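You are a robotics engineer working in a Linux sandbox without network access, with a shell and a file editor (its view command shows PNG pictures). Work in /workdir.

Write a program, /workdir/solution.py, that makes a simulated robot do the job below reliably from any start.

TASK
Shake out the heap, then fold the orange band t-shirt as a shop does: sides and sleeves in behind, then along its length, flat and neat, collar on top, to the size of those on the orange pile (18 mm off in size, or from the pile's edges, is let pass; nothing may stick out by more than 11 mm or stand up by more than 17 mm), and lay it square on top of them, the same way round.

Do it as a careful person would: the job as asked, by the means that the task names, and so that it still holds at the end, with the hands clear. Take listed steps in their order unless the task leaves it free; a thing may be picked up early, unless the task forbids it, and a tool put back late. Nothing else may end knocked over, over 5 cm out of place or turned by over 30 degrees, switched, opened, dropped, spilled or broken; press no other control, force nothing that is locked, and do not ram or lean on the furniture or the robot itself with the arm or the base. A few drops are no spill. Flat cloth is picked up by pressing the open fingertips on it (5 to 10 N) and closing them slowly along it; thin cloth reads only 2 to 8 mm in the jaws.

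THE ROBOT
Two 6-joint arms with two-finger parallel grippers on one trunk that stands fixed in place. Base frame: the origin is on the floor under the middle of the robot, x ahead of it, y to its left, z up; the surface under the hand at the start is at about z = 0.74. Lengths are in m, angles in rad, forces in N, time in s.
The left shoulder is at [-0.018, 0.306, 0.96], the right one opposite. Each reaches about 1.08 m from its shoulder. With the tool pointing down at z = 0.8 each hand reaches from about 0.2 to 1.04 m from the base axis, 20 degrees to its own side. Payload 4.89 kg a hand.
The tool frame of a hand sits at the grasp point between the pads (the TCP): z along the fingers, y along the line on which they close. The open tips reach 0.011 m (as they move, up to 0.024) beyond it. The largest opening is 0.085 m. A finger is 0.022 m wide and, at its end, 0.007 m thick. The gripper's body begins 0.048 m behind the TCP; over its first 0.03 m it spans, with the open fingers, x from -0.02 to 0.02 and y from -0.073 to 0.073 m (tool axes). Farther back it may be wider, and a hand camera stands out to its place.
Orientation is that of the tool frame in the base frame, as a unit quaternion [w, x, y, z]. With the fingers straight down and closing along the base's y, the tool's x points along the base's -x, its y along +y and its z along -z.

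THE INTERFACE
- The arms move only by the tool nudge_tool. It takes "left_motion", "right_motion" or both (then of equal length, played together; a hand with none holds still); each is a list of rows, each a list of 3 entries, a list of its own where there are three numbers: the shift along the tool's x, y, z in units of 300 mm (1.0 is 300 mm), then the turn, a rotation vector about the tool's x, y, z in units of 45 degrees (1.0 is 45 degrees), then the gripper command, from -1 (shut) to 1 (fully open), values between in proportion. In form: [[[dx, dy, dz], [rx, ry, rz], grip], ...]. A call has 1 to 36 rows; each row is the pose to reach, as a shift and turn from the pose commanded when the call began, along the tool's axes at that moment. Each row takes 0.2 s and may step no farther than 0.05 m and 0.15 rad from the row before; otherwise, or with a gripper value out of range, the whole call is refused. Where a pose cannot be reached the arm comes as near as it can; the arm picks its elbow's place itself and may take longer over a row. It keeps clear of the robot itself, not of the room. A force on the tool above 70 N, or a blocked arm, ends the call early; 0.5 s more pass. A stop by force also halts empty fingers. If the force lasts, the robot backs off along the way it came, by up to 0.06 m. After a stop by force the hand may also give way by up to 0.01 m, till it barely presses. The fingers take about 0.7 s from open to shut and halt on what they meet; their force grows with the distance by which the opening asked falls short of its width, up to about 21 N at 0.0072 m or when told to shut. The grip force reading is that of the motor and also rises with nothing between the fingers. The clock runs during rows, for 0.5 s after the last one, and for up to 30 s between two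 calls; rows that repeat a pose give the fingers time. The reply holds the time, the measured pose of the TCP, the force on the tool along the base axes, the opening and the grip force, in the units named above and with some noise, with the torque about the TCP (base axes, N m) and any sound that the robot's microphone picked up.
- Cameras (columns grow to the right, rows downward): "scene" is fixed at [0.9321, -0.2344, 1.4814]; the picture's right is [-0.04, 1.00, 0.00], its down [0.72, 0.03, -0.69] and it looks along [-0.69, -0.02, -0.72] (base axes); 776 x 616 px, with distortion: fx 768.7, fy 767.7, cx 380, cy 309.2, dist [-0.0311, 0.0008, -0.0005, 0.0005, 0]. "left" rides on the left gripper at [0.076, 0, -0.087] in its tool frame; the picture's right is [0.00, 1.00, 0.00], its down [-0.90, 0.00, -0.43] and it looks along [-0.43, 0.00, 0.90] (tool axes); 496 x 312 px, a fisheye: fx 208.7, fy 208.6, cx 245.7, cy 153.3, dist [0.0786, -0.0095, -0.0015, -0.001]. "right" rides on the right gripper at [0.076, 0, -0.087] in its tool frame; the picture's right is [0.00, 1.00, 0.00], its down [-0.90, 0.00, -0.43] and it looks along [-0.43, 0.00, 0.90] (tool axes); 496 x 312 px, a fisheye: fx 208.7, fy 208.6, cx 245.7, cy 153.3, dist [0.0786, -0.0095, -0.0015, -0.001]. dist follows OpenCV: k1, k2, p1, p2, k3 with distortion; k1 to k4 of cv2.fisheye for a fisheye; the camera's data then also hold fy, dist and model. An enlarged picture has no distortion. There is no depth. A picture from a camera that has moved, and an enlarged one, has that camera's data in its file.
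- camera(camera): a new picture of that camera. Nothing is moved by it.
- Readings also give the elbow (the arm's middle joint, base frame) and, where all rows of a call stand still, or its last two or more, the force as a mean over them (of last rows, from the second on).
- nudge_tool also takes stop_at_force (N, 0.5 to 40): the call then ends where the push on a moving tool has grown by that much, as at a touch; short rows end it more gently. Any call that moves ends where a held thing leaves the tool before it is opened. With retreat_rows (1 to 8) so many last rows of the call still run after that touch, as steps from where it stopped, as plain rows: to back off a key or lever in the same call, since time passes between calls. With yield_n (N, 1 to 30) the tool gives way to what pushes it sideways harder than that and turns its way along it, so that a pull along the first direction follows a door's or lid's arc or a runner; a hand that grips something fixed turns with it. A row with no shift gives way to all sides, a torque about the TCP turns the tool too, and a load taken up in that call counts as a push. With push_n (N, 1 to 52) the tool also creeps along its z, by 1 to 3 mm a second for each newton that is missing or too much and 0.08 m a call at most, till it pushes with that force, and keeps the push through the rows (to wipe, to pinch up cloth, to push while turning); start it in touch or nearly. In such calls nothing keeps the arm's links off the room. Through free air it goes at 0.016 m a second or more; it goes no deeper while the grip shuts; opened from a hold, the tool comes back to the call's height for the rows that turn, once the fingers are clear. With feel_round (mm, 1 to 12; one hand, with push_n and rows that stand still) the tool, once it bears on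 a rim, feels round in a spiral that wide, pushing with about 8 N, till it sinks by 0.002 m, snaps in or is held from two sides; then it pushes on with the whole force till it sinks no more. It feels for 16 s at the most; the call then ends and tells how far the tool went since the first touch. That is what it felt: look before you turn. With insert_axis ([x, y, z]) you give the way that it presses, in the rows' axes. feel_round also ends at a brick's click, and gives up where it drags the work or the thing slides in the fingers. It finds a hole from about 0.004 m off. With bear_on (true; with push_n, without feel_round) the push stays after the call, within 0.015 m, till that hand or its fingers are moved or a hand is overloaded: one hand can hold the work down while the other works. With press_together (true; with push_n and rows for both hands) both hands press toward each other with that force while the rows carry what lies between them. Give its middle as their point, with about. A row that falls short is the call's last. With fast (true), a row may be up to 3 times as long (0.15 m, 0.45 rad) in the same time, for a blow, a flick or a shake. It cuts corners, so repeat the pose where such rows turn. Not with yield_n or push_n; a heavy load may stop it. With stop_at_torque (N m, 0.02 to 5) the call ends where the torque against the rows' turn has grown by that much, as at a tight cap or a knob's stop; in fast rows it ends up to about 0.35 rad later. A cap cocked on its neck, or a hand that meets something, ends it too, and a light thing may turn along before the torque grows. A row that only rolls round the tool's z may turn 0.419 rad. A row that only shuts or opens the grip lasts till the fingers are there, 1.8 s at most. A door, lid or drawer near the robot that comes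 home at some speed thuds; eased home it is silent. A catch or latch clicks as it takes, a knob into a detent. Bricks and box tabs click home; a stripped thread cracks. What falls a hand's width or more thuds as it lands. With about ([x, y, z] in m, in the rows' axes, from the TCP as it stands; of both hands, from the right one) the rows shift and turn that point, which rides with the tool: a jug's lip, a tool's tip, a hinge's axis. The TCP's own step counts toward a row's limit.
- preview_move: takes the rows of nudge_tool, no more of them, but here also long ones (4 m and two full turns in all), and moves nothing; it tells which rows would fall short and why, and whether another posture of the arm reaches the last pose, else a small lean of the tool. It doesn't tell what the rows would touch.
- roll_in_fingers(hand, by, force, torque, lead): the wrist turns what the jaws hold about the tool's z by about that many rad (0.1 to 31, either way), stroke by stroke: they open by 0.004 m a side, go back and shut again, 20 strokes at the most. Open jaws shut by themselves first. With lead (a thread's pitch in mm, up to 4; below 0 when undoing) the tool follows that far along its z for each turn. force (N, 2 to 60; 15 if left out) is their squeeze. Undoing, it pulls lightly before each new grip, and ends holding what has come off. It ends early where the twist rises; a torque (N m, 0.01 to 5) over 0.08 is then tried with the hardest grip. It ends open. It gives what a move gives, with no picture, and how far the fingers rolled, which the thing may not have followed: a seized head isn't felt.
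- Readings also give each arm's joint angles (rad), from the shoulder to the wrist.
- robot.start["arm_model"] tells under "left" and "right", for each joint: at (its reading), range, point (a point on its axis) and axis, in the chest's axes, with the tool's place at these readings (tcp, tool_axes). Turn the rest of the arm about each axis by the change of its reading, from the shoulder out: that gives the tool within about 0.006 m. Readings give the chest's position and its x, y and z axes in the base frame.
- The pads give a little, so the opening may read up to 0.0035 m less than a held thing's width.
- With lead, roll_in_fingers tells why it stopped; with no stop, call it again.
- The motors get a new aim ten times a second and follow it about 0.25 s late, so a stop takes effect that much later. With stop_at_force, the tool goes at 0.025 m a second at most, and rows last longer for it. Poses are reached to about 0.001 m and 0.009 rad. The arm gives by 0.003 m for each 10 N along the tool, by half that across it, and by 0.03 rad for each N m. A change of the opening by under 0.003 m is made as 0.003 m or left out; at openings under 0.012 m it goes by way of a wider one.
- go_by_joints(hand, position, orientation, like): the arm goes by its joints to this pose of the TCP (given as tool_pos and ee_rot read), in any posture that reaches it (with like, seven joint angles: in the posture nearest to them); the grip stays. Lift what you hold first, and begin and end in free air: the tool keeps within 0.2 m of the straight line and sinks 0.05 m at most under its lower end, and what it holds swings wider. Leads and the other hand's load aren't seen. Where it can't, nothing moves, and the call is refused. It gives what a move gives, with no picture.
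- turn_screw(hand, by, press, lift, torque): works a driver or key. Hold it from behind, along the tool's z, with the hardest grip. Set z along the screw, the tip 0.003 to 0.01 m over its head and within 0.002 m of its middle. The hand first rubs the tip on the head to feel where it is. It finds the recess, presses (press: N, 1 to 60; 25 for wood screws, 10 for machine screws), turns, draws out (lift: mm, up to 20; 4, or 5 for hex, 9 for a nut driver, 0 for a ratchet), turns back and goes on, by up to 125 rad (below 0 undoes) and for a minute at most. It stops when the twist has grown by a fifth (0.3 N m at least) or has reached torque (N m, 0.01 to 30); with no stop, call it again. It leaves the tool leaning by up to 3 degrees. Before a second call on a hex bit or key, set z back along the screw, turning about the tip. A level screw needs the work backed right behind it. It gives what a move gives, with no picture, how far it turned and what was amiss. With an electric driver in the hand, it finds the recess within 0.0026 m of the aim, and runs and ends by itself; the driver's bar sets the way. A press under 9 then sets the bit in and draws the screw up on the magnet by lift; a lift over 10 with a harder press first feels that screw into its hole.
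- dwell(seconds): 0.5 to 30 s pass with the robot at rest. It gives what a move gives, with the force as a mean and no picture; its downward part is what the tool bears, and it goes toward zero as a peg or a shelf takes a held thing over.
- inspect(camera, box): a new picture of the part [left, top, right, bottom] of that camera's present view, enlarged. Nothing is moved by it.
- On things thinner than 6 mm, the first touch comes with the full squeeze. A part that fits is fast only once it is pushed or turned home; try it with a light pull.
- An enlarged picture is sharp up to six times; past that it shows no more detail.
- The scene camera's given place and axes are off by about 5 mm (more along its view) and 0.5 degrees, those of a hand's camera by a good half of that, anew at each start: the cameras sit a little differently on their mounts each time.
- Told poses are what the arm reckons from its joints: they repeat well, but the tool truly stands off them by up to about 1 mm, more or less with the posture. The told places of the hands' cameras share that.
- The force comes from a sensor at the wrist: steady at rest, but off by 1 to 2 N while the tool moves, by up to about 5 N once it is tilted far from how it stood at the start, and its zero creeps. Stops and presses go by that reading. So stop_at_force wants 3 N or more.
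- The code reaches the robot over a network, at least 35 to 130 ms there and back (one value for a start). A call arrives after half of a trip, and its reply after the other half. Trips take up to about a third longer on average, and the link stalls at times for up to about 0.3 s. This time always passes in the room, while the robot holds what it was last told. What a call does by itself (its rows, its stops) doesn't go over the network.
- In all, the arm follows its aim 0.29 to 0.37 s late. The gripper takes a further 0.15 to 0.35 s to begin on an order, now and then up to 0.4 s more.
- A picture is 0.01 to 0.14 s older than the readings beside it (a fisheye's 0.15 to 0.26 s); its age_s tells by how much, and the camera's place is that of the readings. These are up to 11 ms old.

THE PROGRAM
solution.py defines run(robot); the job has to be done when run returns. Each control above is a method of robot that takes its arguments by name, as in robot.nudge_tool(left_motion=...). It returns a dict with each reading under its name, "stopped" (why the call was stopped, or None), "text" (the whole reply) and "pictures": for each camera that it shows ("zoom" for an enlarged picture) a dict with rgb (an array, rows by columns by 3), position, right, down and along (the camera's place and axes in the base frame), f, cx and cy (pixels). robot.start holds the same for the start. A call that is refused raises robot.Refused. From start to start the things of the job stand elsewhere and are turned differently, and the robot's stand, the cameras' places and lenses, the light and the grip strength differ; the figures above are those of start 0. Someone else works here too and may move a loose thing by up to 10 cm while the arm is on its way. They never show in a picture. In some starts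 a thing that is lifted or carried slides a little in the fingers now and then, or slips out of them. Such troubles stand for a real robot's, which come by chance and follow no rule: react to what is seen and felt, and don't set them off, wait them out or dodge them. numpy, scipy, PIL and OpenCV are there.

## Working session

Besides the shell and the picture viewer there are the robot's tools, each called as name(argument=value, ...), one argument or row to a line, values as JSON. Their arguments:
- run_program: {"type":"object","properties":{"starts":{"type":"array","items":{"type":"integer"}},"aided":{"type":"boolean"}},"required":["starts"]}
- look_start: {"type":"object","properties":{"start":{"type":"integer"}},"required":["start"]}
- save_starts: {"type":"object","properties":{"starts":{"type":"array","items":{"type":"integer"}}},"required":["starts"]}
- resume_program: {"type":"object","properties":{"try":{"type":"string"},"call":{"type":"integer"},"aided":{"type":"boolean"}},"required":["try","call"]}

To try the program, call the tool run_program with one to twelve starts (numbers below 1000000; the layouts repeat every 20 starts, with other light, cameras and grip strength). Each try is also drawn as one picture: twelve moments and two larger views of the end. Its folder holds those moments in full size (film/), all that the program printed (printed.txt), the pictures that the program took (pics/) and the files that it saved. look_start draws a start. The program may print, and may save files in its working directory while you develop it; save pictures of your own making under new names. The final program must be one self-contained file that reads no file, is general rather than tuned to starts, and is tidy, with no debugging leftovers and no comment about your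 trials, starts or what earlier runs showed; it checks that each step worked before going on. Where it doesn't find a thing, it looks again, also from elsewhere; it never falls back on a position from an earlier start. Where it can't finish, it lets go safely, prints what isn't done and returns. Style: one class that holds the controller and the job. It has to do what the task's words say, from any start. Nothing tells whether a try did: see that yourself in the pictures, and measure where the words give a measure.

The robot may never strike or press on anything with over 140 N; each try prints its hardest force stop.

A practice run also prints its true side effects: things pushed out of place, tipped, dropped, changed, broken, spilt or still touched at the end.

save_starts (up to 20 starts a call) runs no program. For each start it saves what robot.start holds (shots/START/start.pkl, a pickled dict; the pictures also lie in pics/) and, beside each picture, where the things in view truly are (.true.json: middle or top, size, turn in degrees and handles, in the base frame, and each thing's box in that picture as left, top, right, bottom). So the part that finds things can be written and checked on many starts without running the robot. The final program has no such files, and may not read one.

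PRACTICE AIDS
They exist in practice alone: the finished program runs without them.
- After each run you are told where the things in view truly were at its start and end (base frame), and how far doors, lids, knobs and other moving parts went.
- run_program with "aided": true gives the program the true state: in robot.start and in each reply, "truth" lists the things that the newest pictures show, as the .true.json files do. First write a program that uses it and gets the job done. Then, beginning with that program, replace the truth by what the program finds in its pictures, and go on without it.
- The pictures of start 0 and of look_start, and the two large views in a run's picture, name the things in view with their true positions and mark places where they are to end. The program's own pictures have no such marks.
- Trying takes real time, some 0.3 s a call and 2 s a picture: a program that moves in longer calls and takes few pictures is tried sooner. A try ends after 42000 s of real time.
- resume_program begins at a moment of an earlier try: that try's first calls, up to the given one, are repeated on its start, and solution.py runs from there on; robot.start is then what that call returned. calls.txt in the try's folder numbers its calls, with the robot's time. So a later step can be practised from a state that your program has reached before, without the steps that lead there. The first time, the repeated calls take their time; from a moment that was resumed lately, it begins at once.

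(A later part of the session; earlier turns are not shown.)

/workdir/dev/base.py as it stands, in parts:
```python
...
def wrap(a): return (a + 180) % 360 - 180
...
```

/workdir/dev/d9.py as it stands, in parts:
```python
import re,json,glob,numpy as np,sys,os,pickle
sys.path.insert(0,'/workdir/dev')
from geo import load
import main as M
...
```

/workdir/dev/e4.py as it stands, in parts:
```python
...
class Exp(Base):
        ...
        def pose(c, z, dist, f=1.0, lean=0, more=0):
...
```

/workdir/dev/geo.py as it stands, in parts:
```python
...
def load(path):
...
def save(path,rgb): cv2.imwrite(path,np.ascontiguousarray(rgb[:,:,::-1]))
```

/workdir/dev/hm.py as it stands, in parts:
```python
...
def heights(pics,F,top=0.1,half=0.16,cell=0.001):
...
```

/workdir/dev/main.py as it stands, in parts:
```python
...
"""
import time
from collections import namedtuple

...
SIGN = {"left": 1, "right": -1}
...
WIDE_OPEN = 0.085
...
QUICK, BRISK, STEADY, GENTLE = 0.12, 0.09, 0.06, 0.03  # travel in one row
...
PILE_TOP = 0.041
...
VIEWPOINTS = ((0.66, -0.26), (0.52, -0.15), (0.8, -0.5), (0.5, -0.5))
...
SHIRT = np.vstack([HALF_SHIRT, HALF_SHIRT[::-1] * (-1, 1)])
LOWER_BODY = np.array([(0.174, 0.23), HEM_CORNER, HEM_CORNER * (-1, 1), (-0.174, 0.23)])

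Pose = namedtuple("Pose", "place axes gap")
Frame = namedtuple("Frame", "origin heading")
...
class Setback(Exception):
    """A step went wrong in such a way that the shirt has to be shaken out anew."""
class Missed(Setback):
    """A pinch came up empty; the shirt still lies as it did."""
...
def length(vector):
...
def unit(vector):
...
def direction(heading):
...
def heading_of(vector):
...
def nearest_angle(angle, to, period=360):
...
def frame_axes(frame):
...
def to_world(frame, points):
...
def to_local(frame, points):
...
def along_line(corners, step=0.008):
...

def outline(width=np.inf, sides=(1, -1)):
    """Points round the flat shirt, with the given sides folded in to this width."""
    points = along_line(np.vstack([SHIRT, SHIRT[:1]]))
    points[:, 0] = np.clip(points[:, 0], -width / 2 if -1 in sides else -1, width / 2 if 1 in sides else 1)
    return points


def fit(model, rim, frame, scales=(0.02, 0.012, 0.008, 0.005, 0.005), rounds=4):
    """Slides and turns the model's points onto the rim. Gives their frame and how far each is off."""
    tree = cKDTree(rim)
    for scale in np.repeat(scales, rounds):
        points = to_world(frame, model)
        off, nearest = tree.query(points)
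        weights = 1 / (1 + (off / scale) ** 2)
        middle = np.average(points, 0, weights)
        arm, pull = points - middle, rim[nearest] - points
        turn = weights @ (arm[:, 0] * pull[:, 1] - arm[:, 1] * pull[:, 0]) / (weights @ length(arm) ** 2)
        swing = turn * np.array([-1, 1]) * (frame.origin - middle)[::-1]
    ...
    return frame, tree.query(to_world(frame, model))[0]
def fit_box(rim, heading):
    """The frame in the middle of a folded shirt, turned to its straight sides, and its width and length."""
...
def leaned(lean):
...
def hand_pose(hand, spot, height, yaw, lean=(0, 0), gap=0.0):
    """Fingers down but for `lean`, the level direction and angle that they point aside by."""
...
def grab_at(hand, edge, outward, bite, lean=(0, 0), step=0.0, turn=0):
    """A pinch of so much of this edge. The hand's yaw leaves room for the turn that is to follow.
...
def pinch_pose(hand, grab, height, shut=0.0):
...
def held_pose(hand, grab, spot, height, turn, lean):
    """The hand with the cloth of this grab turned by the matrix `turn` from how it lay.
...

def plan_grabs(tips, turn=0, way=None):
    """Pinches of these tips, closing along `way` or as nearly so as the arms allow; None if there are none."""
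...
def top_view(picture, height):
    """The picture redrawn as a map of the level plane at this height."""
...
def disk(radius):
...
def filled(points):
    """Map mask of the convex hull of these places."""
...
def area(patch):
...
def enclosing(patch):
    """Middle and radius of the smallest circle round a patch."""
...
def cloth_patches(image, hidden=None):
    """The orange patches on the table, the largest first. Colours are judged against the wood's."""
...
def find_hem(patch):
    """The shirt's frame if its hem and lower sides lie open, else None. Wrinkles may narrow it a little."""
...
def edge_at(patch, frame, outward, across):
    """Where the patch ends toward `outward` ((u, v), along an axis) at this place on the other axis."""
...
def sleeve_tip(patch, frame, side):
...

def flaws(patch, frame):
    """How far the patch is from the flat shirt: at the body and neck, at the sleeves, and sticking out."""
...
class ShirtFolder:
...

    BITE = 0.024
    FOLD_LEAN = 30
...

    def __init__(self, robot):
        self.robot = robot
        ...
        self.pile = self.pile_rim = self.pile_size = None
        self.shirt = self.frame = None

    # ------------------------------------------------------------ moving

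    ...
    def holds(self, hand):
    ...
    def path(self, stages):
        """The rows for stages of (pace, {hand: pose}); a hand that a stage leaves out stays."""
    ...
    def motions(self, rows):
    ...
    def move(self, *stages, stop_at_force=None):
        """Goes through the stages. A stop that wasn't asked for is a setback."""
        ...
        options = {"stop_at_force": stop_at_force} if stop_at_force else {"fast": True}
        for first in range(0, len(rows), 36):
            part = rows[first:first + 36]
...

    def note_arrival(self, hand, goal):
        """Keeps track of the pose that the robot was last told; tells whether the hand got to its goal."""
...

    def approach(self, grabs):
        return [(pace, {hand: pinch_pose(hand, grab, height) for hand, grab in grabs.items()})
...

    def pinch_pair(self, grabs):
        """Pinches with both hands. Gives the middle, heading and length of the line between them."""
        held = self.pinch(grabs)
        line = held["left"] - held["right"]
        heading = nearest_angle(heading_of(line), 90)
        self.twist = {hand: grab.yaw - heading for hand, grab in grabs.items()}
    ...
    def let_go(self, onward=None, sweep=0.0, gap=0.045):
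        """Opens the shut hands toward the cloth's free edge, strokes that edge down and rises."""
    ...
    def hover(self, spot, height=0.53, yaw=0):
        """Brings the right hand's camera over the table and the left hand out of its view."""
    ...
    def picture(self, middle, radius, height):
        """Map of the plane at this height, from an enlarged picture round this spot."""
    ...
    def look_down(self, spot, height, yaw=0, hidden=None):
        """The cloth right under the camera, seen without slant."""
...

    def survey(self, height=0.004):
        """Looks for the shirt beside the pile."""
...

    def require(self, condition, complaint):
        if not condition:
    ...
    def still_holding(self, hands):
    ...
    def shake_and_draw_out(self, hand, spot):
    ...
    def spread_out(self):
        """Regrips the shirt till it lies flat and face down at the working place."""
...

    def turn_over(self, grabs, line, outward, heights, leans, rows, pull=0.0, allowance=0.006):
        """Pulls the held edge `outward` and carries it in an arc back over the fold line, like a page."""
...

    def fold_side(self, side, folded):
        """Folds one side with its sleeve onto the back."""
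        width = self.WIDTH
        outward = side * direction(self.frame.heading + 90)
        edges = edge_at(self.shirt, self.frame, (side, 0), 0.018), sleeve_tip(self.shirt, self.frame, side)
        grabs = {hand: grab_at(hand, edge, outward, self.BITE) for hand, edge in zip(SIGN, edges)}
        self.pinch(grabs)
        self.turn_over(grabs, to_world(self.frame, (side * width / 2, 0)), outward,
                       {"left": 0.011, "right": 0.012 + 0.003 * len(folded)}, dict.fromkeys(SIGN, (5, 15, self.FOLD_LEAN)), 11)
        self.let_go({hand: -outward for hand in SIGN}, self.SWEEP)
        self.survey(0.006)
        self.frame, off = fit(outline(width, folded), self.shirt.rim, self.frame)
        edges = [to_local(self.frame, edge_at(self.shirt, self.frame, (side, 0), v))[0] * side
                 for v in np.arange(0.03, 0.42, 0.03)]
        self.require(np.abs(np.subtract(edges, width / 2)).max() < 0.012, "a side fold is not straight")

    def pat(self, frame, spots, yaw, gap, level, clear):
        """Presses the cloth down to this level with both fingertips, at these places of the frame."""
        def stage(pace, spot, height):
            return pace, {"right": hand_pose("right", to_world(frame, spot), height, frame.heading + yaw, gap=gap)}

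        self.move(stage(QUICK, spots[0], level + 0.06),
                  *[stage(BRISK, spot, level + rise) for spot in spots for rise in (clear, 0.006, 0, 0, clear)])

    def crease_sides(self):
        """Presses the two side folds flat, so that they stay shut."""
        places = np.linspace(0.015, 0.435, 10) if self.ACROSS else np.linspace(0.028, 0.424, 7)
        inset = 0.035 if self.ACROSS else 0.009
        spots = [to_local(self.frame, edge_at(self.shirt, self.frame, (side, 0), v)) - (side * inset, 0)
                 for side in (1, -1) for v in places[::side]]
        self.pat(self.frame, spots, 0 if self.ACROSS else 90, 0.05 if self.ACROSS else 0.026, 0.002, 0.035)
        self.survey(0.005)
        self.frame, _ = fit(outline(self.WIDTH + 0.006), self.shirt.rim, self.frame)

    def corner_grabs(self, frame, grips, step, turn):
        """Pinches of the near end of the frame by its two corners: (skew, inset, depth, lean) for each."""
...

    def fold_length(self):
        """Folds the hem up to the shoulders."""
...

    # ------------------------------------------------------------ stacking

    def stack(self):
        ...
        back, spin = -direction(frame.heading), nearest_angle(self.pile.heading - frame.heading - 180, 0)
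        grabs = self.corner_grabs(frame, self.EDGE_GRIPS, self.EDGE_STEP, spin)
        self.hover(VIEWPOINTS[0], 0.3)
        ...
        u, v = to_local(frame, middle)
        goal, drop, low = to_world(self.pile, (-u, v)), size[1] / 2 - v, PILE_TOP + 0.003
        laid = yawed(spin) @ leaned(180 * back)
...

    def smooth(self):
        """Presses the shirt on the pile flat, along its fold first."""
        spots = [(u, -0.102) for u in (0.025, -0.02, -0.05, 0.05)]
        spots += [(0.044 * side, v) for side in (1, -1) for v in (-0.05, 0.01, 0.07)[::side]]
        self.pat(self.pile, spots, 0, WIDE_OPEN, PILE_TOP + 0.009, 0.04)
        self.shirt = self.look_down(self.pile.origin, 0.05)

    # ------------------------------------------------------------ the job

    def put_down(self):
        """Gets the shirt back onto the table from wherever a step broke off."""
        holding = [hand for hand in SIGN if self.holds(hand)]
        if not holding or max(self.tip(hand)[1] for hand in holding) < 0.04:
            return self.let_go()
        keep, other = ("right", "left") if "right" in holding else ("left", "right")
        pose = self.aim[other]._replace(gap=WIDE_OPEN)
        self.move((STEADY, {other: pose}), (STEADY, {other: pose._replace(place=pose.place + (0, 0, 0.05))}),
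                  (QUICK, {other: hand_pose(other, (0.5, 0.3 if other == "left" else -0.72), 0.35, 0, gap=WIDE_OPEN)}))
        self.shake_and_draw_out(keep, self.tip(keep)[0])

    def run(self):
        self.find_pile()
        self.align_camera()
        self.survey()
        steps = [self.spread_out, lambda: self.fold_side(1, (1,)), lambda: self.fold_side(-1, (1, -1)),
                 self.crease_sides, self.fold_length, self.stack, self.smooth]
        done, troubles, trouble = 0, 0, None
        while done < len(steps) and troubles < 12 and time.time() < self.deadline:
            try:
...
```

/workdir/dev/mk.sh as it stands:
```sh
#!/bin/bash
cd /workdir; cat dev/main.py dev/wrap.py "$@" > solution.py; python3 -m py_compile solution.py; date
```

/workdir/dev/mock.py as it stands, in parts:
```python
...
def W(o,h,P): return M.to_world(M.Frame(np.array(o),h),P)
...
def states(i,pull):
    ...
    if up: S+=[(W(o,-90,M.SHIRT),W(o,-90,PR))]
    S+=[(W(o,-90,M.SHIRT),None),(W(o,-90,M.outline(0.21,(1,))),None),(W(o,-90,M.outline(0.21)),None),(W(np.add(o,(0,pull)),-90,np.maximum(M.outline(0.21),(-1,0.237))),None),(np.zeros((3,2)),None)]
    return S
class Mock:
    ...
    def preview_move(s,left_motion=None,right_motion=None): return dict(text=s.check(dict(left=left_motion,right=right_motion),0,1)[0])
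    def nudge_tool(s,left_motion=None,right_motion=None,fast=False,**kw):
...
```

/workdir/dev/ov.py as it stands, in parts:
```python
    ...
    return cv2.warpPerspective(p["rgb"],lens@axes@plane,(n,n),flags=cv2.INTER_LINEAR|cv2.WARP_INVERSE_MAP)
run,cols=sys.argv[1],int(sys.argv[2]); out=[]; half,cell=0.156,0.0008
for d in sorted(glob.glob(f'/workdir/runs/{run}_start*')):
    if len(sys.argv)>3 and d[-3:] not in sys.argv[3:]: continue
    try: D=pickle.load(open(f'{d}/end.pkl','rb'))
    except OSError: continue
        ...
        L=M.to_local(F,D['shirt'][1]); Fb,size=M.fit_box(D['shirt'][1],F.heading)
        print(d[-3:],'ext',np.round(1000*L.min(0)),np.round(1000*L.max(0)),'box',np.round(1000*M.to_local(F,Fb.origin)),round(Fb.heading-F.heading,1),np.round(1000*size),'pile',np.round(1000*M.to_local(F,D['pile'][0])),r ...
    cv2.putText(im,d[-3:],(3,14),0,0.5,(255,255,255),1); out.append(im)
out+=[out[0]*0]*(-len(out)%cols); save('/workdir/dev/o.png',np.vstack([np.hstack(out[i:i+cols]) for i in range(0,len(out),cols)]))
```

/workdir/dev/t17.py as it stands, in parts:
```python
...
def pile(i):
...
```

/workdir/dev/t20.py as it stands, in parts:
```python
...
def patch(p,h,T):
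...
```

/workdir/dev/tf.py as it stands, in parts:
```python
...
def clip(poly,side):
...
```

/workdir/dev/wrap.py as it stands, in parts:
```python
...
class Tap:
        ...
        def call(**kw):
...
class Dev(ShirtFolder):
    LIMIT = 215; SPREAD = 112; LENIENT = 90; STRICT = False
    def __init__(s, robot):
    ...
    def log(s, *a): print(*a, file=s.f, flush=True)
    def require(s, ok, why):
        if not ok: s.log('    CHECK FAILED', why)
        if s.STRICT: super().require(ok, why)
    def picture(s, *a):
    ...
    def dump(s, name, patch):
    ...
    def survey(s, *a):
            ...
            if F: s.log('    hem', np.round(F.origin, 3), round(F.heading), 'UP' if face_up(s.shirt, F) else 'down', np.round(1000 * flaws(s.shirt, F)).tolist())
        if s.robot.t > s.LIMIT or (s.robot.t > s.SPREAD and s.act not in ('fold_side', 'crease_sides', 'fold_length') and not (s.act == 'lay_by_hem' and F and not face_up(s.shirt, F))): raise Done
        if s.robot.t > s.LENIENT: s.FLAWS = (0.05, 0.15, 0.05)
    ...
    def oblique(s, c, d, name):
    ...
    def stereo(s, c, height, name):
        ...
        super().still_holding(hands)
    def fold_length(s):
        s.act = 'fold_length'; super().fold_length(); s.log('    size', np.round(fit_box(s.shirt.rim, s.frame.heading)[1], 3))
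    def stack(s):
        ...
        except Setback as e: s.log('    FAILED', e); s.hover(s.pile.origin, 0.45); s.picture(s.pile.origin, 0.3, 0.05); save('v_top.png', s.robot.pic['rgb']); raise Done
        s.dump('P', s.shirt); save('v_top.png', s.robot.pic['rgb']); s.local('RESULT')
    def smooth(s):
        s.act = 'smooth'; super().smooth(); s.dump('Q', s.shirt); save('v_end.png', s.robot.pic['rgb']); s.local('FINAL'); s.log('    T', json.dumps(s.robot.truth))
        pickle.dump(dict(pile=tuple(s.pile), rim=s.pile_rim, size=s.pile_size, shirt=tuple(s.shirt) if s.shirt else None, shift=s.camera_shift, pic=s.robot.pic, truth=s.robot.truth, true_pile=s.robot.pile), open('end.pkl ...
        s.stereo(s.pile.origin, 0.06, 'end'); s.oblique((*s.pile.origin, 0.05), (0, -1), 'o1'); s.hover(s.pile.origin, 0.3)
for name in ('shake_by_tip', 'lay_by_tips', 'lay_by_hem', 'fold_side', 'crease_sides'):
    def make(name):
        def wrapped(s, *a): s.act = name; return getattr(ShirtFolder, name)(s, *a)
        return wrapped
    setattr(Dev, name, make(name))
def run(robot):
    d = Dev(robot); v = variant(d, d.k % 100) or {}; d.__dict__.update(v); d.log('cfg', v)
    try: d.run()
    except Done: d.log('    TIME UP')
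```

```bash
cd /workdir && python3 - <<'E'
s=open('dev/main.py').read()
def rep(a,b,n=1):
    global s
    assert s.count(a)==n,(a,s.count(a)); s=s.replace(a,b)
def between(a,b,new):
    global s
    i=s.index(a); j=s.index(b,i); s=s[:i]+new+s[j:]
rep("import time\n","import re\nimport time\n")
rep("""(-0.174, 0.23)])
""","""(-0.174, 0.23)])
SIDE_FOLD = np.array([(0.09, 0.0), (0.0985, 0.48)])  # it tapers, so that the hem stays hidden behind
""")
between("def outline(","def fit(",'''def half_width(v):
    """Of the shirt with its sides folded in; a fold bulges a little."""
    return np.interp(v, SIDE_FOLD[:, 1], SIDE_FOLD[:, 0]) + 0.003


def outline(folded=()):
    """Points round the flat shirt, with the given sides folded in."""
    points = along_line(np.vstack([SHIRT, SHIRT[:1]]))
    for side in folded:
        points[:, 0] = side * np.minimum(side * points[:, 0], half_width(points[:, 1]))
    return points


''')
rep('''def plan_grabs(tips''','''def page_turn(grabs, held, line, outward, heights, leans, parts, allowance):
    """Stages that carry the held places in an arc back over the fold line; the parts run from 0 to 1."""
    for part in parts:
        turn = leaned(np.interp(part, (0, 0.3, 0.6, 1), (0, 75, 105, 180)) * outward)
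        poses = {}
        for hand, grab in grabs.items():
            start = (held[hand] - line) @ outward
            radius = start - allowance * part
            spot = held[hand] + (radius * np.cos(np.pi * part) - start) * outward
            height = max(0.015 * (part == 0), 0.004 + (heights[hand] - 0.004) * part + 0.8 * radius * np.sin(np.pi * part))
            poses[hand] = held_pose(hand, grab, spot, height, turn, np.interp(part, (0, 0.5, 1), leans[hand]))
        yield STEADY if part else GENTLE, poses


def plan_grabs(tips''')
rep('''def flaws(patch''','''def sleeve_sag(patch, frame, side):
    """The move of its tip that draws a sleeve out flat where it has swung toward the hem."""
    neck = to_local(frame, edge_at(patch, frame, (0, 1), 0)) + (0.056, 0.01)
    rim, tip = (to_local(frame, points) * (side, 1) - neck for points in (patch.rim, sleeve_tip(patch, frame, side)))
    shoulder = max(heading_of(point) for point in rim[(np.abs(length(rim) - 0.16) < 0.004) & (rim[:, 0] > 0)])
    swing = np.clip(min(-30 - heading_of(tip), 2 * (-29 - shoulder)), 0, 15)
    return (length(tip) * direction(heading_of(tip) + swing) - tip) * (side, 1) @ frame_axes(frame)


def overhang(patch, frame, size):
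    """How far the patch passes this box: to the left, to the right, at the collar and at the fold."""
    local = to_local(frame, patch.rim)
    return np.column_stack([local.max(0), -local.min(0)]).ravel() - np.repeat(size, 2) / 2


def flaws(patch''')
between("    BITE = 0.024","    def __init__",'''    FLAWS = (0.022, 0.066, 0.025)
    SWING = (0.05, -0.52, 0.05)
    HEM_GRIPS = {"left": (90, 0.03, 0.03, 0), "right": (90, 0.03, 0.03, 8)}
    HEM_TWIST = 22
    PULL = 0.14
    UPPER_HALF = 0.229
    EDGE_GRIPS = {"left": (70, 0.03, 0.032, 27), "right": (90, 0.034, 0.032, 8)}
    HANG_LEAN = 62
    LAY_LEAN = 50
    STEEP = 80
    RUN_IN = -0.005
    FOLD_AT = (0.0, -0.12)

''')
rep('''        self.shirt = self.frame = None
''','''        self.shirt = self.frame = None
        self.carried = False      # whether the shirt has been over the pile
''')
between("        for first in range(0, len(rows), 36):","    def note_arrival",'''        while rows:
            part = rows[:36]
            self.reading = self.robot.nudge_tool(**self.motions(part), **options)
            arrived = [self.note_arrival(hand, pose) for hand, pose in part[-1].items()]
            eased = re.search(r"row (\\d+).*left the tool", self.reading["stopped"] or "")
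            if all(arrived):
                rows = rows[36:]
            elif stop_at_force:
                return
            else:
                # Cloth that only settles in the fingers also stops a call.
                done = min(int(eased[1]), len(part)) if eased else 0
                if not done or not all(self.holds(hand) for hand, pose in part[done - 1].items() if pose.gap == 0):
                    raise Setback(self.reading["stopped"] or "a hand could not go all the way")
                rows = self.path([(STEADY, part[done - 1])]) + rows[done:]

''')
between("    def approach(self","    def pinch_pair",'''    def approach(self, grabs, floor=0.0):
        return [(pace, {hand: pinch_pose(hand, grab, floor + height) for hand, grab in grabs.items()})
                for pace, height in ((QUICK, 0.08), (STEADY, 0.02), (0.02, 0.001))]

    def can_pinch(self, grabs):
        return bool(grabs) and "would fall short" not in self.robot.preview_move(
            **self.motions(self.path(self.approach(grabs))[:36]))["text"]

    def pinch(self, grabs, floor=0.0, least=0.0):
        """One finger presses on the cloth, the other sweeps its edge up against it. Gives the places held."""
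        try:
            self.move(*self.approach(grabs, floor))
            level = {}
            for hand in grabs:
                force = self.reading[hand + "_wrist_force"][2]
                level[hand] = floor + 0.001 + np.clip((force - 7) / 3300, -0.003, 0.01) - 0.001 * (force < 2)
            # The jaws answer later than the arm, so their order runs one row ahead.
            self.move(*[(STEADY, {hand: pinch_pose(hand, grab, level[hand] + 0.00022 * i, min(i / 4, 1))._replace(
                gap=max(0, grab.gap * (3 - i) / 4)) for hand, grab in grabs.items()}) for i in range(7)])
        except Setback as setback:
            raise Missed(str(setback)) from setback
        if not all(self.holds(hand) and self.reading[hand + "_grip_width"] > least for hand in grabs):
            raise Missed("a pinch did not take the cloth")
        return {hand: self.tip(hand)[0] for hand in grabs}

''')
between("    def survey(self","    def require",'''    def look_for_shirt(self, height):
        """The shirt as it lies beside the pile, or None."""
        hidden = cv2.dilate(filled(self.pile_rim), disk(0.018))
        for spot in VIEWPOINTS:
            self.hover(spot)
            patches = cloth_patches(self.picture(np.subtract(spot, (0.04, 0)), 0.44, height), hidden)
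            if patches:
                middle, radius = enclosing(patches[0])
                closer = cloth_patches(self.picture(middle, radius + 0.07, height), hidden)
                return closer[0] if closer and area(closer[0]) > 0.9 * area(patches[0]) else patches[0]
        return None

    def survey(self, height=0.004):
        self.shirt = self.look_for_shirt(height)
        if self.shirt is None and self.carried:
            self.take_off_pile()
            self.shirt = self.look_for_shirt(height)
        self.require(self.shirt, "the shirt was not found")

''')
between("    def turn_over(self","    def pat(self",'''    def fold_side(self, side, folded):
        """Folds one side with its sleeve onto the back, where the sides named in `folded` lie already."""
        self.frame, _ = fit(outline(folded), self.shirt.rim, self.frame)
        crease = to_world(self.frame, SIDE_FOLD * (side, 1))
        outward = direction(heading_of(crease[1] - crease[0]) + side * 90)
        edges = edge_at(self.shirt, self.frame, (side, 0), 0.018), sleeve_tip(self.shirt, self.frame, side)
        grabs = {hand: grab_at(hand, edge, outward, 0.024) for hand, edge in zip(SIGN, edges)}
        held = self.pinch(grabs)
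        sag = sleeve_sag(self.shirt, self.frame, side)
        held["right"] = held["right"] + sag
        parts = np.linspace(0, 1, 12)[int(length(sag) < 0.01):]
        self.move(*page_turn(grabs, held, crease[0], outward, {"left": 0.011, "right": 0.015 + 0.003 * len(folded)},
                             dict.fromkeys(SIGN, (5, 15, 30)), parts, 0.006))
        self.still_holding(SIGN)
        self.let_go({hand: -outward for hand in SIGN}, 0.02)
        self.survey(0.006)
        self.check_sides(folded + (side,))

    def check_sides(self, folded):
        model = outline(folded)
        self.frame, off = fit(model, self.shirt.rim, self.frame)
        crooked = max(abs(side * to_local(self.frame, edge_at(self.shirt, self.frame, (side, 0), v))[0] - half_width(v))
                      for side in folded for v in np.arange(0.03, 0.42, 0.03))
        self.require(crooked < 0.014, "a side fold is not straight")
        self.require(off[model[:, 1] > 0.455].max() < 0.025, "the collar does not lie flat")

''')
between("    def crease_sides","    def corner_grabs",'''    def crease_sides(self):
        """Presses the two side folds flat, so that they stay shut."""
        spots = [to_local(self.frame, edge_at(self.shirt, self.frame, (side, 0), v)) - (side * 0.009, 0)
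                 for side in (1, -1) for v in np.linspace(0.028, 0.424, 7)[::side]]
        self.pat(self.frame, spots, 90, 0.026, 0.002, 0.035)
        self.survey(0.005)

''')
between("    def fold_length","    # ------------------------------------------------------------ stacking",'''    def follow_collar(self, hem):
        """Where the collar of the strip has got to, now that its hem was drawn to this place."""
        local = to_local(self.frame, self.shirt.rim)
        upper, frame = local[local[:, 1] > 0.33], self.frame._replace(origin=hem)
        seen = cloth_patches(self.picture(to_world(frame, (0, 0.38)), 0.2, 0.005))
        if seen:
            found, off = fit(upper, np.vstack([patch.rim for patch in seen]), frame)
            if np.percentile(off, 70) < 0.005:
                frame = found
        return to_world(frame, (0, upper[:, 1].max()))

    def fold_length(self):
        """Draws the strip toward the left hand by its hem and folds that over the collar."""
        self.frame, _ = fit(outline((1, -1)), self.shirt.rim, self.frame)
        grabs, back = self.corner_grabs(self.frame, self.HEM_GRIPS, 0.006, 0), -direction(self.frame.heading)

        # There is room for the right hand only once the left one has leaned aside.
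        held = self.pinch({"left": grabs["left"]})
        grabs["left"] = grabs["left"]._replace(lean=self.HEM_TWIST * direction(self.frame.heading + 90))
        self.move((STEADY, {"left": held_pose("left", grabs["left"], held["left"], 0.003, np.eye(3), 15)}))
        held.update(self.pinch({"right": grabs["right"]}))

        def turning(shift, line, outward, parts):
            return page_turn(grabs, {hand: spot + shift * back for hand, spot in held.items()}, line, outward,
                             dict.fromkeys(SIGN, 0.012), {"left": (22, 25, 20), "right": (15, 15, 20)}, parts, 0.016)

        hem, parts = self.frame.origin + self.PULL * back, np.linspace(0, 1, 15)
        self.move(*turning(0.015, hem, back, [0]), *turning(self.PULL, hem - 0.245 * back, back, parts[:8]))
        self.still_holding(SIGN)
        collar = self.follow_collar(hem)
        outward = unit(hem - collar)
        self.move(*turning(self.PULL, collar + self.UPPER_HALF * outward, outward, parts[8:]))
        self.still_holding(SIGN)
        self.let_go({hand: -outward for hand in SIGN}, 0.01)
        self.survey(0.012)
        self.frame, size = fit_box(self.shirt.rim, heading_of(-outward))
        self.require(np.abs(size - (0.203, 0.247)).max() < 0.018, "the folded shirt is not the size of the pile")

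''')
rep("self.EDGE_GRIPS, self.EDGE_STEP, spin)","self.EDGE_GRIPS, 0.007, spin)")
rep('''        held = self.pinch(grabs)
        middle = (held["left"] + held["right"]) / 2
''','''        held = self.pinch(grabs, least=0.004)
        self.carried = True
        middle = (held["left"] + held["right"]) / 2
''')
rep("goal, drop, low = to_world(self.pile, (-u, v)), size[1] / 2 - v, PILE_TOP + 0.003",
    "goal, drop, low = to_world(self.pile, np.add(self.FOLD_AT, (-u, v + size[1] / 2))), size[1] / 2 - v, PILE_TOP + 0.003")
between("    def smooth(self","    # ------------------------------------------------------------ the job",'''    def smooth(self):
        """Presses the shirt on the pile flat, along its fold first."""
        spots = [(u, -0.102) for u in (0.022, -0.018, -0.044, 0.044)]
        spots += [(0.04 * side, v) for side in (1, -1) for v in (-0.05, 0.01, 0.07)[::side]]
        self.pat(self.pile, spots, 0, WIDE_OPEN, PILE_TOP + 0.009, 0.04)
        self.shirt = self.look_down(self.pile.origin, 0.05)

    def tuck_in(self, side):
        """Pushes what bulges most on this side of the pile back over it."""
        local = to_local(self.pile, self.shirt.rim) * (side, 1)
        reach = local[:, 0].max()
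        v = np.clip(local[local[:, 0] > reach - 0.005, 1].mean(), -0.08, 0.08)

        def stage(pace, u, height):
            return pace, {"right": hand_pose("right", to_world(self.pile, (side * (u + 0.011), v)), height,
                                             nearest_angle(self.pile.heading + 90, 0, 180), gap=0.04)}

        edge, low = self.pile_size[0] / 2 + 0.001, PILE_TOP - 0.006
        self.move(stage(QUICK, reach + 0.008, 0.1), stage(STEADY, reach + 0.008, low), stage(0.01, edge, low),
                  stage(0.01, edge, low), stage(GENTLE, edge + 0.015, low), stage(STEADY, edge + 0.02, 0.1))
        self.shirt = self.look_down(self.pile.origin, 0.05)

    def take_off_pile(self):
        """Picks the shirt off the pile by its chest and draws it out on the table."""
        grab = grab_at("right", to_world(self.pile, (0.017, 0.03)), direction(self.pile.heading + 90), 0.034)
        self.shake_and_draw_out("right", self.pinch({"right": grab}, PILE_TOP + 0.008)["right"])

''')
rep("lambda: self.fold_side(1, (1,)), lambda: self.fold_side(-1, (1, -1)),","lambda: self.fold_side(1, ()), lambda: self.fold_side(-1, (1,)),")
open('dev/main.py','w').write(s)
E
cat > /tmp/sl2.py <<'E'
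import sys,glob,numpy as np,json,pickle,cv2
sys.path.insert(0,'/workdir/dev')
import main as M, t20
for d in sorted(glob.glob(f'/workdir/runs/015_start*')):
    s=t20.stage(d,'lay_by_hem'); l=[x for x in open(d+'/log.txt') if 'RESULT' in x]
    hid=None
    try: hid=cv2.dilate(M.filled(pickle.load(open(d+'/end.pkl','rb'))['rim']),M.disk(0.018))
    except OSError: pass
    P=M.cloth_patches(M.top_view(s[0],0.004),hid)[0]; F=M.find_hem(P); F2,_=M.fit(M.outline(),P.rim,F); T=s[1]
    loc=lambda F:np.round(1000*M.to_local(F,np.array(T['own_corners'][:2]+[T['neck']])[:,:2])).astype(int).tolist()
    print(d[-3:],loc(F),loc(F2),[np.round(1000*M.sleeve_sag(P,F2,sd)@M.frame_axes(F2).T).tolist() for sd in (1,-1)])
E
python3 /tmp/sl2.py
```

```text
360 [[-177, 11], [163, 1], [6, 474]] [[-178, 10], [162, -1], [7, 473]] [[-0.0, -0.0], [0.0, 0.0]]
362 [[-169, 7], [168, 3], [11, 475]] [[-169, 7], [167, 3], [11, 475]] [[0.0, 1.0], [-3.0, 5.0]]
363 [[-172, 7], [167, -2], [7, 476]] [[-171, 6], [168, -1], [5, 476]] [[35.0, 46.0], [0.0, 0.0]]
366 [[-166, -1], [169, 2], [14, 476]] [[-164, -4], [171, 3], [11, 475]] [[5.0, 8.0], [-0.0, -0.0]]
368 [[-178, 10], [163, 0], [8, 476]] [[-179, 11], [162, 0], [9, 476]] [[0.0, 0.0], [-24.0, 34.0]]
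369 [[-160, 3], [171, 5], [15, 474]] [[-160, 2], [171, 5], [13, 473]] [[3.0, 5.0], [-2.0, 3.0]]
371 [[-179, 2], [163, 1], [-1, 477]] [[-181, 0], [162, -2], [-2, 474]] [[-0.0, -0.0], [-22.0, 32.0]]
372 [[-180, 5], [165, 9], [7, 477]] [[-181, 3], [164, 9], [5, 476]] [[0.0, 1.0], [-31.0, 41.0]]
373 [[-173, 13], [162, 22], [3, 472]] [[-172, 13], [163, 24], [2, 473]] [[16.0, 23.0], [0.0, 0.0]]
374 [[-169, 6], [176, -3], [16, 476]] [[-169, 4], [176, -3], [13, 475]] [[-0.0, -0.0], [0.0, 0.0]]
377 [[-176, 6], [160, 6], [13, 476]] [[-177, 6], [160, 6], [12, 476]] [[0.0, 0.0], [-33.0, 43.0]]
378 [[-166, 2], [171, 5], [1, 476]] [[-166, -1], [172, 4], [1, 474]] [[-0.0, -0.0], [-0.0, -0.0]]
```

```bash
cd /workdir && python3 - <<'E'
s=open('dev/wrap.py').read()
def rep(a,b,n=1):
    global s
    assert s.count(a)==n,(a,s.count(a)); s=s.replace(a,b)
rep("LIMIT = 215; SPREAD = 112; LENIENT = 90; STRICT = False","LIMIT = 215; SPREAD = 135; LENIENT = 105; STRICT = False; CREASE = True; REDO = 0; AGAIN = False; TAPER = None")
rep("if s.STRICT: super()","if s.STRICT or 'not found' in why: super()")
rep("        if s.robot.t > s.LIMIT or (","        if s.AGAIN:\n            if s.robot.t > s.AGAIN: raise Done\n            return\n        if s.robot.t > s.LIMIT or (")
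rep("    def fold_length(s):","""    def follow_collar(s, hem):
        c = super().follow_collar(hem); F = s.frame._replace(origin=hem); save('v_arc.png', s.robot.pic['rgb']); T = s.robot.truth
        s.log('    collar', np.round(1000 * to_local(F, c)), 'was', round(1000 * to_local(s.frame, s.shirt.rim)[:, 1].max()), 'true move', T and np.round(1000 * (to_local(F, np.array(T['neck'][:2])) - to_local(s.frame, np.array(s.neck[:2])))), 'call', s.robot.n); return c
    def check_sides(s, folded):
        super().check_sides(folded); model = outline(folded); off = cKDTree(s.shirt.rim).query(to_world(s.frame, model))[0]
        s.log('    sides', [[int(1000 * (side * to_local(s.frame, edge_at(s.shirt, s.frame, (side, 0), v))[0] - half_width(v))) for v in (.03, .12, .24, .33, .39)] for side in folded], 'collar', int(1000 * off[model[:, 1] > 0.455].max()))
    def crease_sides(s):
        s.act = 'crease_sides'
        if s.CREASE: super().crease_sides()
        else: s.dump('C', s.shirt)
    def result(s, name):
        s.local(name); s.log('    over', name, s.shirt and np.round(1000 * overhang(s.shirt, s.pile, (0.215, 0.244))).tolist()); save(f'v_{name}.png', s.robot.pic['rgb'])
        pickle.dump(dict(pile=tuple(s.pile), rim=s.pile_rim, size=s.pile_size, shirt=tuple(s.shirt) if s.shirt else None, shift=s.camera_shift, pic=s.robot.pic, truth=s.robot.truth, true_pile=s.robot.pile), open(name + '.pkl', 'wb'))
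    def slide(s, v, by):
        st = lambda pace, u, h: (pace, {'right': hand_pose('right', to_world(s.pile, (u, v)), PILE_TOP + h, s.pile.heading, gap=WIDE_OPEN)})
        s.move(st(QUICK, -by / 2, 0.06), st(GENTLE, -by / 2, 0.014), st(GENTLE, -by / 2, 0.011), st(0.005, by / 2, 0.011), st(0.005, by / 2, 0.011)); s.move(st(GENTLE, by / 2, 0.06)); s.shirt = s.look_down(s.pile.origin, 0.05)
    def fold_length(s):
        s.neck = s.robot.truth.get('neck')""")
rep("s.dump('P', s.shirt); save('v_top.png', s.robot.pic['rgb']); s.local('RESULT')","s.dump('P', s.shirt); s.result('laid')")
i=s.index("    def smooth(s):"); j=s.index("for name in ('shake_by_tip'")
s=s[:i]+"""    def smooth(s):
        s.act = 'smooth'; super().smooth(); s.dump('Q', s.shirt); s.result('end'); shirt = s.shirt
        s.stereo(s.pile.origin, 0.06, 'end'); s.oblique((*s.pile.origin, 0.05), (0, -1), 'o1'); s.hover(s.pile.origin, 0.3)
        if not s.REDO or s.robot.t > 225: return
        try:
            over = overhang(shirt, s.pile, (0.215, 0.244))
            if over[:2].max() > 0.006: s.tuck_in(1 - 2 * int(np.argmax(over[:2]))); s.result('tucked')
            s.slide(0.04, -0.014); s.result('slid')
            s.AGAIN = s.robot.t + s.REDO; s.act = 'take_off'; s.take_off_pile(); s.survey(); s.spread_out(); s.log('    SPREAD AGAIN')
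        except Setback as e: s.log('    FAILED', e)
"""+s[j:]
rep(", 'fold_side', 'crease_sides'):",", 'fold_side'):")
rep("d.log('cfg', v)","d.log('cfg', v)\n    if d.TAPER: SIDE_FOLD[:, 0] = d.TAPER")
open('dev/wrap.py','w').write(s)
s=open('dev/mock.py').read()
rep("M.outline(0.21,(1,))","M.outline((1,))"); rep("(W(o,-90,M.outline(0.21)),None)","(W(o,-90,M.outline((1,-1))),None)"); rep("np.maximum(M.outline(0.21),(-1,0.237))","np.clip(M.outline((1,-1))*(1,1.1),(-1,0.25),(1,0.5))")
open('dev/mock.py','w').write(s)
s=open('dev/ov.py').read()
rep("run,cols=sys.argv[1],int(sys.argv[2]);","run,cols=sys.argv[1][:3],int(sys.argv[2]); names=sys.argv[1][4:].split(',') if sys.argv[1][4:] else ['end'];")
rep("for d in sorted(glob.glob(f'/workdir/runs/{run}_start*')):","for d,name in [(d,n) for d in sorted(glob.glob(f'/workdir/runs/{run}_start*')) for n in names]:")
rep("{d}/end.pkl","{d}/{name}.pkl"); rep("cv2.putText(im,d[-3:],","cv2.putText(im,d[-3:]+' '+name,"); rep("print(d[-3:],'ext'","print(d[-3:],name,'ext'")
open('dev/ov.py','w').write(s)
E
cat > dev/v1.py <<'E'
def variant(d, k):
    G = lambda l, r: {'left': l, 'right': r}
    EDGE = {'a': G((90, .028, .032, 27), (90, .034, .032, 8)), 'b': G((70, .03, .032, 27), (90, .034, .032, 8))}
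    TAPER = {'n': (.086, .097), 'm': (.09, .0985), 'w': (.093, .1)}
    T = {0: 'bmc0', 1: 'amc0', 2: 'an-0', 3: 'bmc2', 6: 'amc2', 7: 'bnc0', 8: 'bm-0', 9: 'anc0', 11: 'bwc2', 12: 'am-2', 13: 'awc0', 17: 'bnc2'}
    e, t, c, r = T.get(k % 20, 'bmc0')
    return dict(EDGE_GRIPS=EDGE[e], TAPER=TAPER[t], CREASE=c == 'c', RUN_IN=-0.005 - 0.007 * int(r), REDO=70, NAME=e + t + c + r)
E
./dev/mk.sh dev/v1.py && timeout 550 python3 dev/mock.py 340 341 342 343 346 347 348 349 351 352 353 357
```

```text
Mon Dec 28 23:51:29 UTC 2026
343 t 212.2 .12HHffcLPs ['insp picture<picture(0)CK FAILED the shirt was not found', 'shirt wasLED the shirt was not found']
340 t 198.0 .12HffcLPs ["nudg stack<stack(17)': clearance -0.065 row 16']", "nudg let_go<stack(19)': clearance -0.066 row 0']", 'insp picture<picture(0)CK FAILED the shirt was not found', 'shirt wasLED the shirt was not found']
342 t 189.2 .122HffcLPs ['insp picture<picture(0)CK FAILED the shirt was not found', 'shirt wasLED the shirt was not found']
341 t 212.6 .12HHffcLPs ['insp picture<picture(0)CK FAILED the shirt was not found', 'shirt wasLED the shirt was not found']
346 t 208.2 .122HffcLPs ['insp picture<picture(0)CK FAILED the shirt was not found', 'shirt wasLED the shirt was not found']
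347 t 211.8 .12HHffcLPs ['insp picture<picture(0)CK FAILED the shirt was not found', 'shirt wasLED the shirt was not found']
348 t 174.6 .12HffcLPs ['insp picture<picture(0)CK FAILED the shirt was not found', 'shirt wasLED the shirt was not found']
349 t 213.0 .12HHffcLPs ['insp picture<picture(0)CK FAILED the shirt was not found', 'shirt wasLED the shirt was not found']
352 t 174.6 .12HffcLPs ['insp picture<picture(0)CK FAILED the shirt was not found', 'shirt wasLED the shirt was not found']
351 t 212.8 .12HHffcLPs ['insp picture<picture(0)CK FAILED the shirt was not found', 'shirt wasLED the shirt was not found']
353 t 211.0 .12HHffcLPs ['insp picture<picture(0)CK FAILED the shirt was not found', 'shirt wasLED the shirt was not found']
357 t 212.2 .12HHffcLPs ['insp picture<picture(0)CK FAILED the shirt was not found', 'shirt wasLED the shirt was not found']
```

```bash
cd /workdir && cat dev/t12.py dev/t19.py; python3 dev/t12.py 340 stack | tail -30; python3 dev/t19.py 2>&1 | tail -15
```

```text
import sys,numpy as np,pickle; sys.path.insert(0,'/workdir/dev')
from main import *
import kin
rec=pickle.load(open(f'/tmp/mock/m_start{sys.argv[1]}/rec.pkl','rb'))
for who,both in rec:
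    if sys.argv[2] not in who: continue
    print(who)
    for b in both:
        P={h:Pose(b[h][0],b[h][1],(b[h][2]+1)*0.0425) for h in SIGN}; o=''
        for h in SIGN:
            q=kin.ik(h,*P[h][:2]); sp,ht=fingertips(P[h]); o+=f" {h[0]} {np.round([*sp,ht],3)} tilt {np.degrees(np.arccos(-P[h].axes[2,2])):.0f}@{heading_of(P[h].axes[:,2]):.0f} st {stretch(h,P[h]):.3f} q6 {None if q is None else round(q[0][5],1)}"
        print(o,f"cl {1000*clearance(P):.0f} ({1000*kin.clearance(*P['left'][:2],*P['right'][:2]):.0f})")
import sys,numpy as np
sys.path.insert(0,'/workdir/dev')
import main as M
for x0 in (0.67,0.70):
 for y,h in ((-0.04,0),(-0.17,0),(-0.27,0.2),(-0.38,0.015)):
  for span in (0.12,0.135,0.15,0.17):
    o=[]
    for ll,rl in ((0,0),(10,0),(20,0),(20,8),(30,8),(30,0)):
        r=[]
        for yl in (0,-180):
          for yr in (0,180):
            P={'left':M.hand_pose('left',(x0-span/2,y),h,yl,(ll,-5),0.04),'right':M.hand_pose('right',(x0+span/2,y),h,yr,(-rl,-5),0.04)}
            r.append(round(1000*M.clearance(P)))
        o.append(f'{ll},{rl}:{r}'.replace(', ',' '))
    if x0==0.67 or span==0.135: print(x0,y,span,*o)
print([ (h,round(M.swing_to(h,p))) for h in M.SIGN for p in ((0.6,-0.04),(0.75,-0.04),(0.6,-0.38),(0.38,-0.6),(0.38,-0.75))])
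 l [ 0.418 -0.612  0.158] tilt 69@-77 st 0.800 q6 -0.7 r [ 0.437 -0.736  0.192] tilt 22@4 st 0.369 q6 0.2 cl 3 (56)
 l [ 0.405 -0.617  0.142] tilt 68@-79 st 0.801 q6 -0.8 r [ 0.421 -0.741  0.174] tilt 23@7 st 0.357 q6 0.1 cl 3 (52)
 l [ 0.392 -0.621  0.127] tilt 68@-81 st 0.803 q6 -0.8 r [ 0.405 -0.746  0.157] tilt 23@9 st 0.347 q6 0.1 cl 2 (49)
 l [ 0.379 -0.625  0.112] tilt 68@-86 st 0.808 q6 -0.9 r [ 0.389 -0.751  0.139] tilt 24@12 st 0.339 q6 0.0 cl 11 (58)
 l [ 0.366 -0.629  0.097] tilt 67@-88 st 0.811 q6 -1.0 r [ 0.374 -0.756  0.12 ] tilt 24@14 st 0.331 q6 0.0 cl 10 (54)
 l [ 0.359 -0.632  0.089] tilt 67@-88 st 0.811 q6 -1.3 r [ 0.366 -0.759  0.111] tilt 24@15 st 0.328 q6 -0.0 cl 5 (46)
 l [ 0.353 -0.634  0.082] tilt 66@-88 st 0.812 q6 -1.6 r [ 0.358 -0.761  0.102] tilt 25@17 st 0.326 q6 -0.0 cl -0 (39)
 l [ 0.345 -0.637  0.069] tilt 67@-84 st 0.812 q6 -1.4 r [ 0.348 -0.765  0.082] tilt 25@17 st 0.318 q6 -0.0 cl -21 (16)
 l [ 0.336 -0.639  0.057] tilt 67@-77 st 0.812 q6 -1.2 r [ 0.338 -0.768  0.063] tilt 26@18 st 0.312 q6 -0.0 cl -48 (-15)
 l [ 0.328 -0.642  0.044] tilt 67@-72 st 0.816 q6 -1.1 r [ 0.328 -0.771  0.044] tilt 26@18 st 0.308 q6 -0.0 cl -65 (-36)
let_go<stack
 l [ 0.328 -0.639  0.028] tilt 67@-72 st 0.816 q6 -1.1 r [ 0.327 -0.771  0.037] tilt 26@18 st 0.308 q6 -0.0 cl -66 (-36)
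 l [ 0.324 -0.638  0.03 ] tilt 68@-79 st 0.813 q6 -1.4 r [ 0.324 -0.771  0.039] tilt 26@18 st 0.307 q6 -0.0 cl -46 (-11)
 l [ 0.321 -0.637  0.034] tilt 67@-86 st 0.812 q6 -1.8 r [ 0.32  -0.771  0.041] tilt 26@18 st 0.307 q6 -0.0 cl -28 (10)
 l [ 0.319 -0.636  0.035] tilt 66@-89 st 0.812 q6 -2.1 r [ 0.318 -0.771  0.042] tilt 26@18 st 0.306 q6 -0.0 cl -21 (17)
 l [ 0.317 -0.636  0.038] tilt 65@-91 st 0.812 q6 -2.3 r [ 0.316 -0.771  0.042] tilt 26@18 st 0.306 q6 -0.0 cl -15 (23)
 l [ 0.313 -0.635  0.041] tilt 64@-95 st 0.812 q6 -2.2 r [ 0.312 -0.771  0.044] tilt 26@18 st 0.305 q6 -0.0 cl -8 (30)
 l [ 0.31  -0.634  0.044] tilt 64@-96 st 0.812 q6 -2.4 r [ 0.309 -0.771  0.045] tilt 26@18 st 0.304 q6 -0.1 cl -5 (32)
 l [ 0.307 -0.634  0.046] tilt 65@-97 st 0.812 q6 -2.1 r [ 0.306 -0.771  0.046] tilt 26@18 st 0.303 q6 -0.1 cl -4 (32)
 l [ 0.306 -0.634  0.046] tilt 64@-98 st 0.812 q6 -2.3 r [ 0.305 -0.771  0.046] tilt 26@18 st 0.303 q6 -0.1 cl -3 (33)
 l [ 0.306 -0.633  0.047] tilt 64@-98 st 0.812 q6 -2.4 r [ 0.304 -0.771  0.046] tilt 26@18 st 0.303 q6 -0.1 cl -3 (34)
 l [ 0.305 -0.633  0.048] tilt 64@-99 st 0.812 q6 -2.3 r [ 0.303 -0.771  0.046] tilt 26@18 st 0.303 q6 -0.1 cl -0 (36)
 l [ 0.304 -0.633  0.047] tilt 64@-99 st 0.812 q6 -2.2 r [ 0.302 -0.771  0.046] tilt 26@18 st 0.303 q6 -0.1 cl 0 (36)
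 l [ 0.303 -0.633  0.047] tilt 65@-99 st 0.812 q6 -2.1 r [ 0.302 -0.771  0.047] tilt 26@18 st 0.302 q6 -0.1 cl 0 (36)
 l [ 0.303 -0.632  0.048] tilt 65@-99 st 0.812 q6 -1.9 r [ 0.301 -0.771  0.047] tilt 26@18 st 0.302 q6 -0.1 cl 1 (36)
 l [ 0.302 -0.632  0.047] tilt 66@-99 st 0.812 q6 -1.8 r [ 0.301 -0.771  0.047] tilt 26@18 st 0.302 q6 -0.1 cl 0 (36)
 l [ 0.302 -0.632  0.046] tilt 66@-99 st 0.811 q6 -1.6 r [ 0.3   -0.771  0.047] tilt 26@18 st 0.302 q6 -0.1 cl 0 (36)
 l [ 0.301 -0.632  0.046] tilt 66@-99 st 0.811 q6 -1.5 r [ 0.299 -0.771  0.047] tilt 26@18 st 0.302 q6 -0.1 cl 1 (36)
 l [ 0.3   -0.631  0.047] tilt 67@-99 st 0.811 q6 -1.3 r [ 0.298 -0.771  0.047] tilt 26@18 st 0.301 q6 -0.1 cl 1 (36)
 l [ 0.3   -0.631  0.074] tilt 67@-102 st 0.812 q6 -1.4 r [ 0.298 -0.771  0.074] tilt 26@18 st 0.311 q6 -0.1 cl 3 (38)
0.67 -0.17 0.15 0,0:[-59 -59 -59 -59] 10,0:[-15 -15 -17 -15] 20,0:[27 27 6 27] 20,8:[65 66 17 66] 30,8:[80 99 40 76] 30,0:[62 65 29 50]
0.67 -0.17 0.17 0,0:[-41 -41 -41 -41] 10,0:[4 4 0 4] 20,0:[45 45 24 45] 20,8:[84 85 37 80] 30,8:[93 93 60 87] 30,0:[82 83 47 57]
0.67 -0.27 0.12 0,0:[-94 -94 -94 -94] 10,0:[-49 -49 -49 -49] 20,0:[-4 -4 -15 -4] 20,8:[35 35 -12 35] 30,8:[44 44 12 44] 30,0:[33 35 3 35]
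0.67 -0.27 0.135 0,0:[-79 -79 -79 -79] 10,0:[-34 -34 -34 -34] 20,0:[10 10 -6 10] 20,8:[43 43 2 43] 30,8:[33 33 26 33] 30,0:[48 48 16 45]
0.67 -0.27 0.15 0,0:[-65 -65 -65 -65] 10,0:[-19 -19 -19 -19] 20,0:[24 24 6 24] 20,8:[31 31 17 31] 30,8:[23 23 23 23] 30,0:[49 49 29 48]
0.67 -0.27 0.17 0,0:[-45 -45 -45 -45] 10,0:[1 1 0 1] 20,0:[43 43 24 43] 20,8:[16 16 16 16] 30,8:[9 9 9 9] 30,0:[35 35 35 35]
0.67 -0.38 0.12 0,0:[-69 -69 -69 -69] 10,0:[-44 -44 -44 -44] 20,0:[-3 -3 -15 -3] 20,8:[36 36 -12 36] 30,8:[51 74 12 63] 30,0:[33 35 3 35]
0.67 -0.38 0.135 0,0:[-55 -55 -55 -55] 10,0:[-29 -29 -29 -29] 20,0:[11 11 -6 11] 20,8:[50 50 2 50] 30,8:[66 75 26 68] 30,0:[48 49 16 45]
0.67 -0.38 0.15 0,0:[-48 -48 -48 -48] 10,0:[-18 -18 -18 -18] 20,0:[25 25 6 25] 20,8:[55 55 17 55] 30,8:[71 71 40 71] 30,0:[62 62 29 49]
0.67 -0.38 0.17 0,0:[-34 -34 -34 -34] 10,0:[2 2 0 2] 20,0:[43 43 24 43] 20,8:[62 62 37 62] 30,8:[60 60 60 60] 30,0:[72 72 47 56]
0.7 -0.04 0.135 0,0:[-61 -61 -61 -61] 10,0:[-21 -21 -26 -21] 20,0:[20 20 -6 20] 20,8:[50 58 2 57] 30,8:[66 96 26 73] 30,0:[48 57 16 50]
0.7 -0.17 0.135 0,0:[-74 -74 -74 -74] 10,0:[-30 -30 -30 -30] 20,0:[13 13 -6 13] 20,8:[50 52 2 52] 30,8:[66 90 26 70] 30,0:[48 51 16 46]
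0.7 -0.27 0.135 0,0:[-79 -79 -79 -79] 10,0:[-34 -34 -34 -34] 20,0:[10 10 -6 10] 20,8:[32 32 2 32] 30,8:[26 26 26 26] 30,0:[48 48 16 45]
0.7 -0.38 0.135 0,0:[-39 -39 -39 -39] 10,0:[-18 -18 -18 -18] 20,0:[11 11 -6 11] 20,8:[47 47 2 47] 30,8:[66 73 26 68] 30,0:[48 49 16 45]
[('left', -30), ('left', -24), ('left', -48), ('left', -65), ('left', -68), ('right', 23), ('right', 19), ('right', -10), ('right', -51), ('right', -63)]
```

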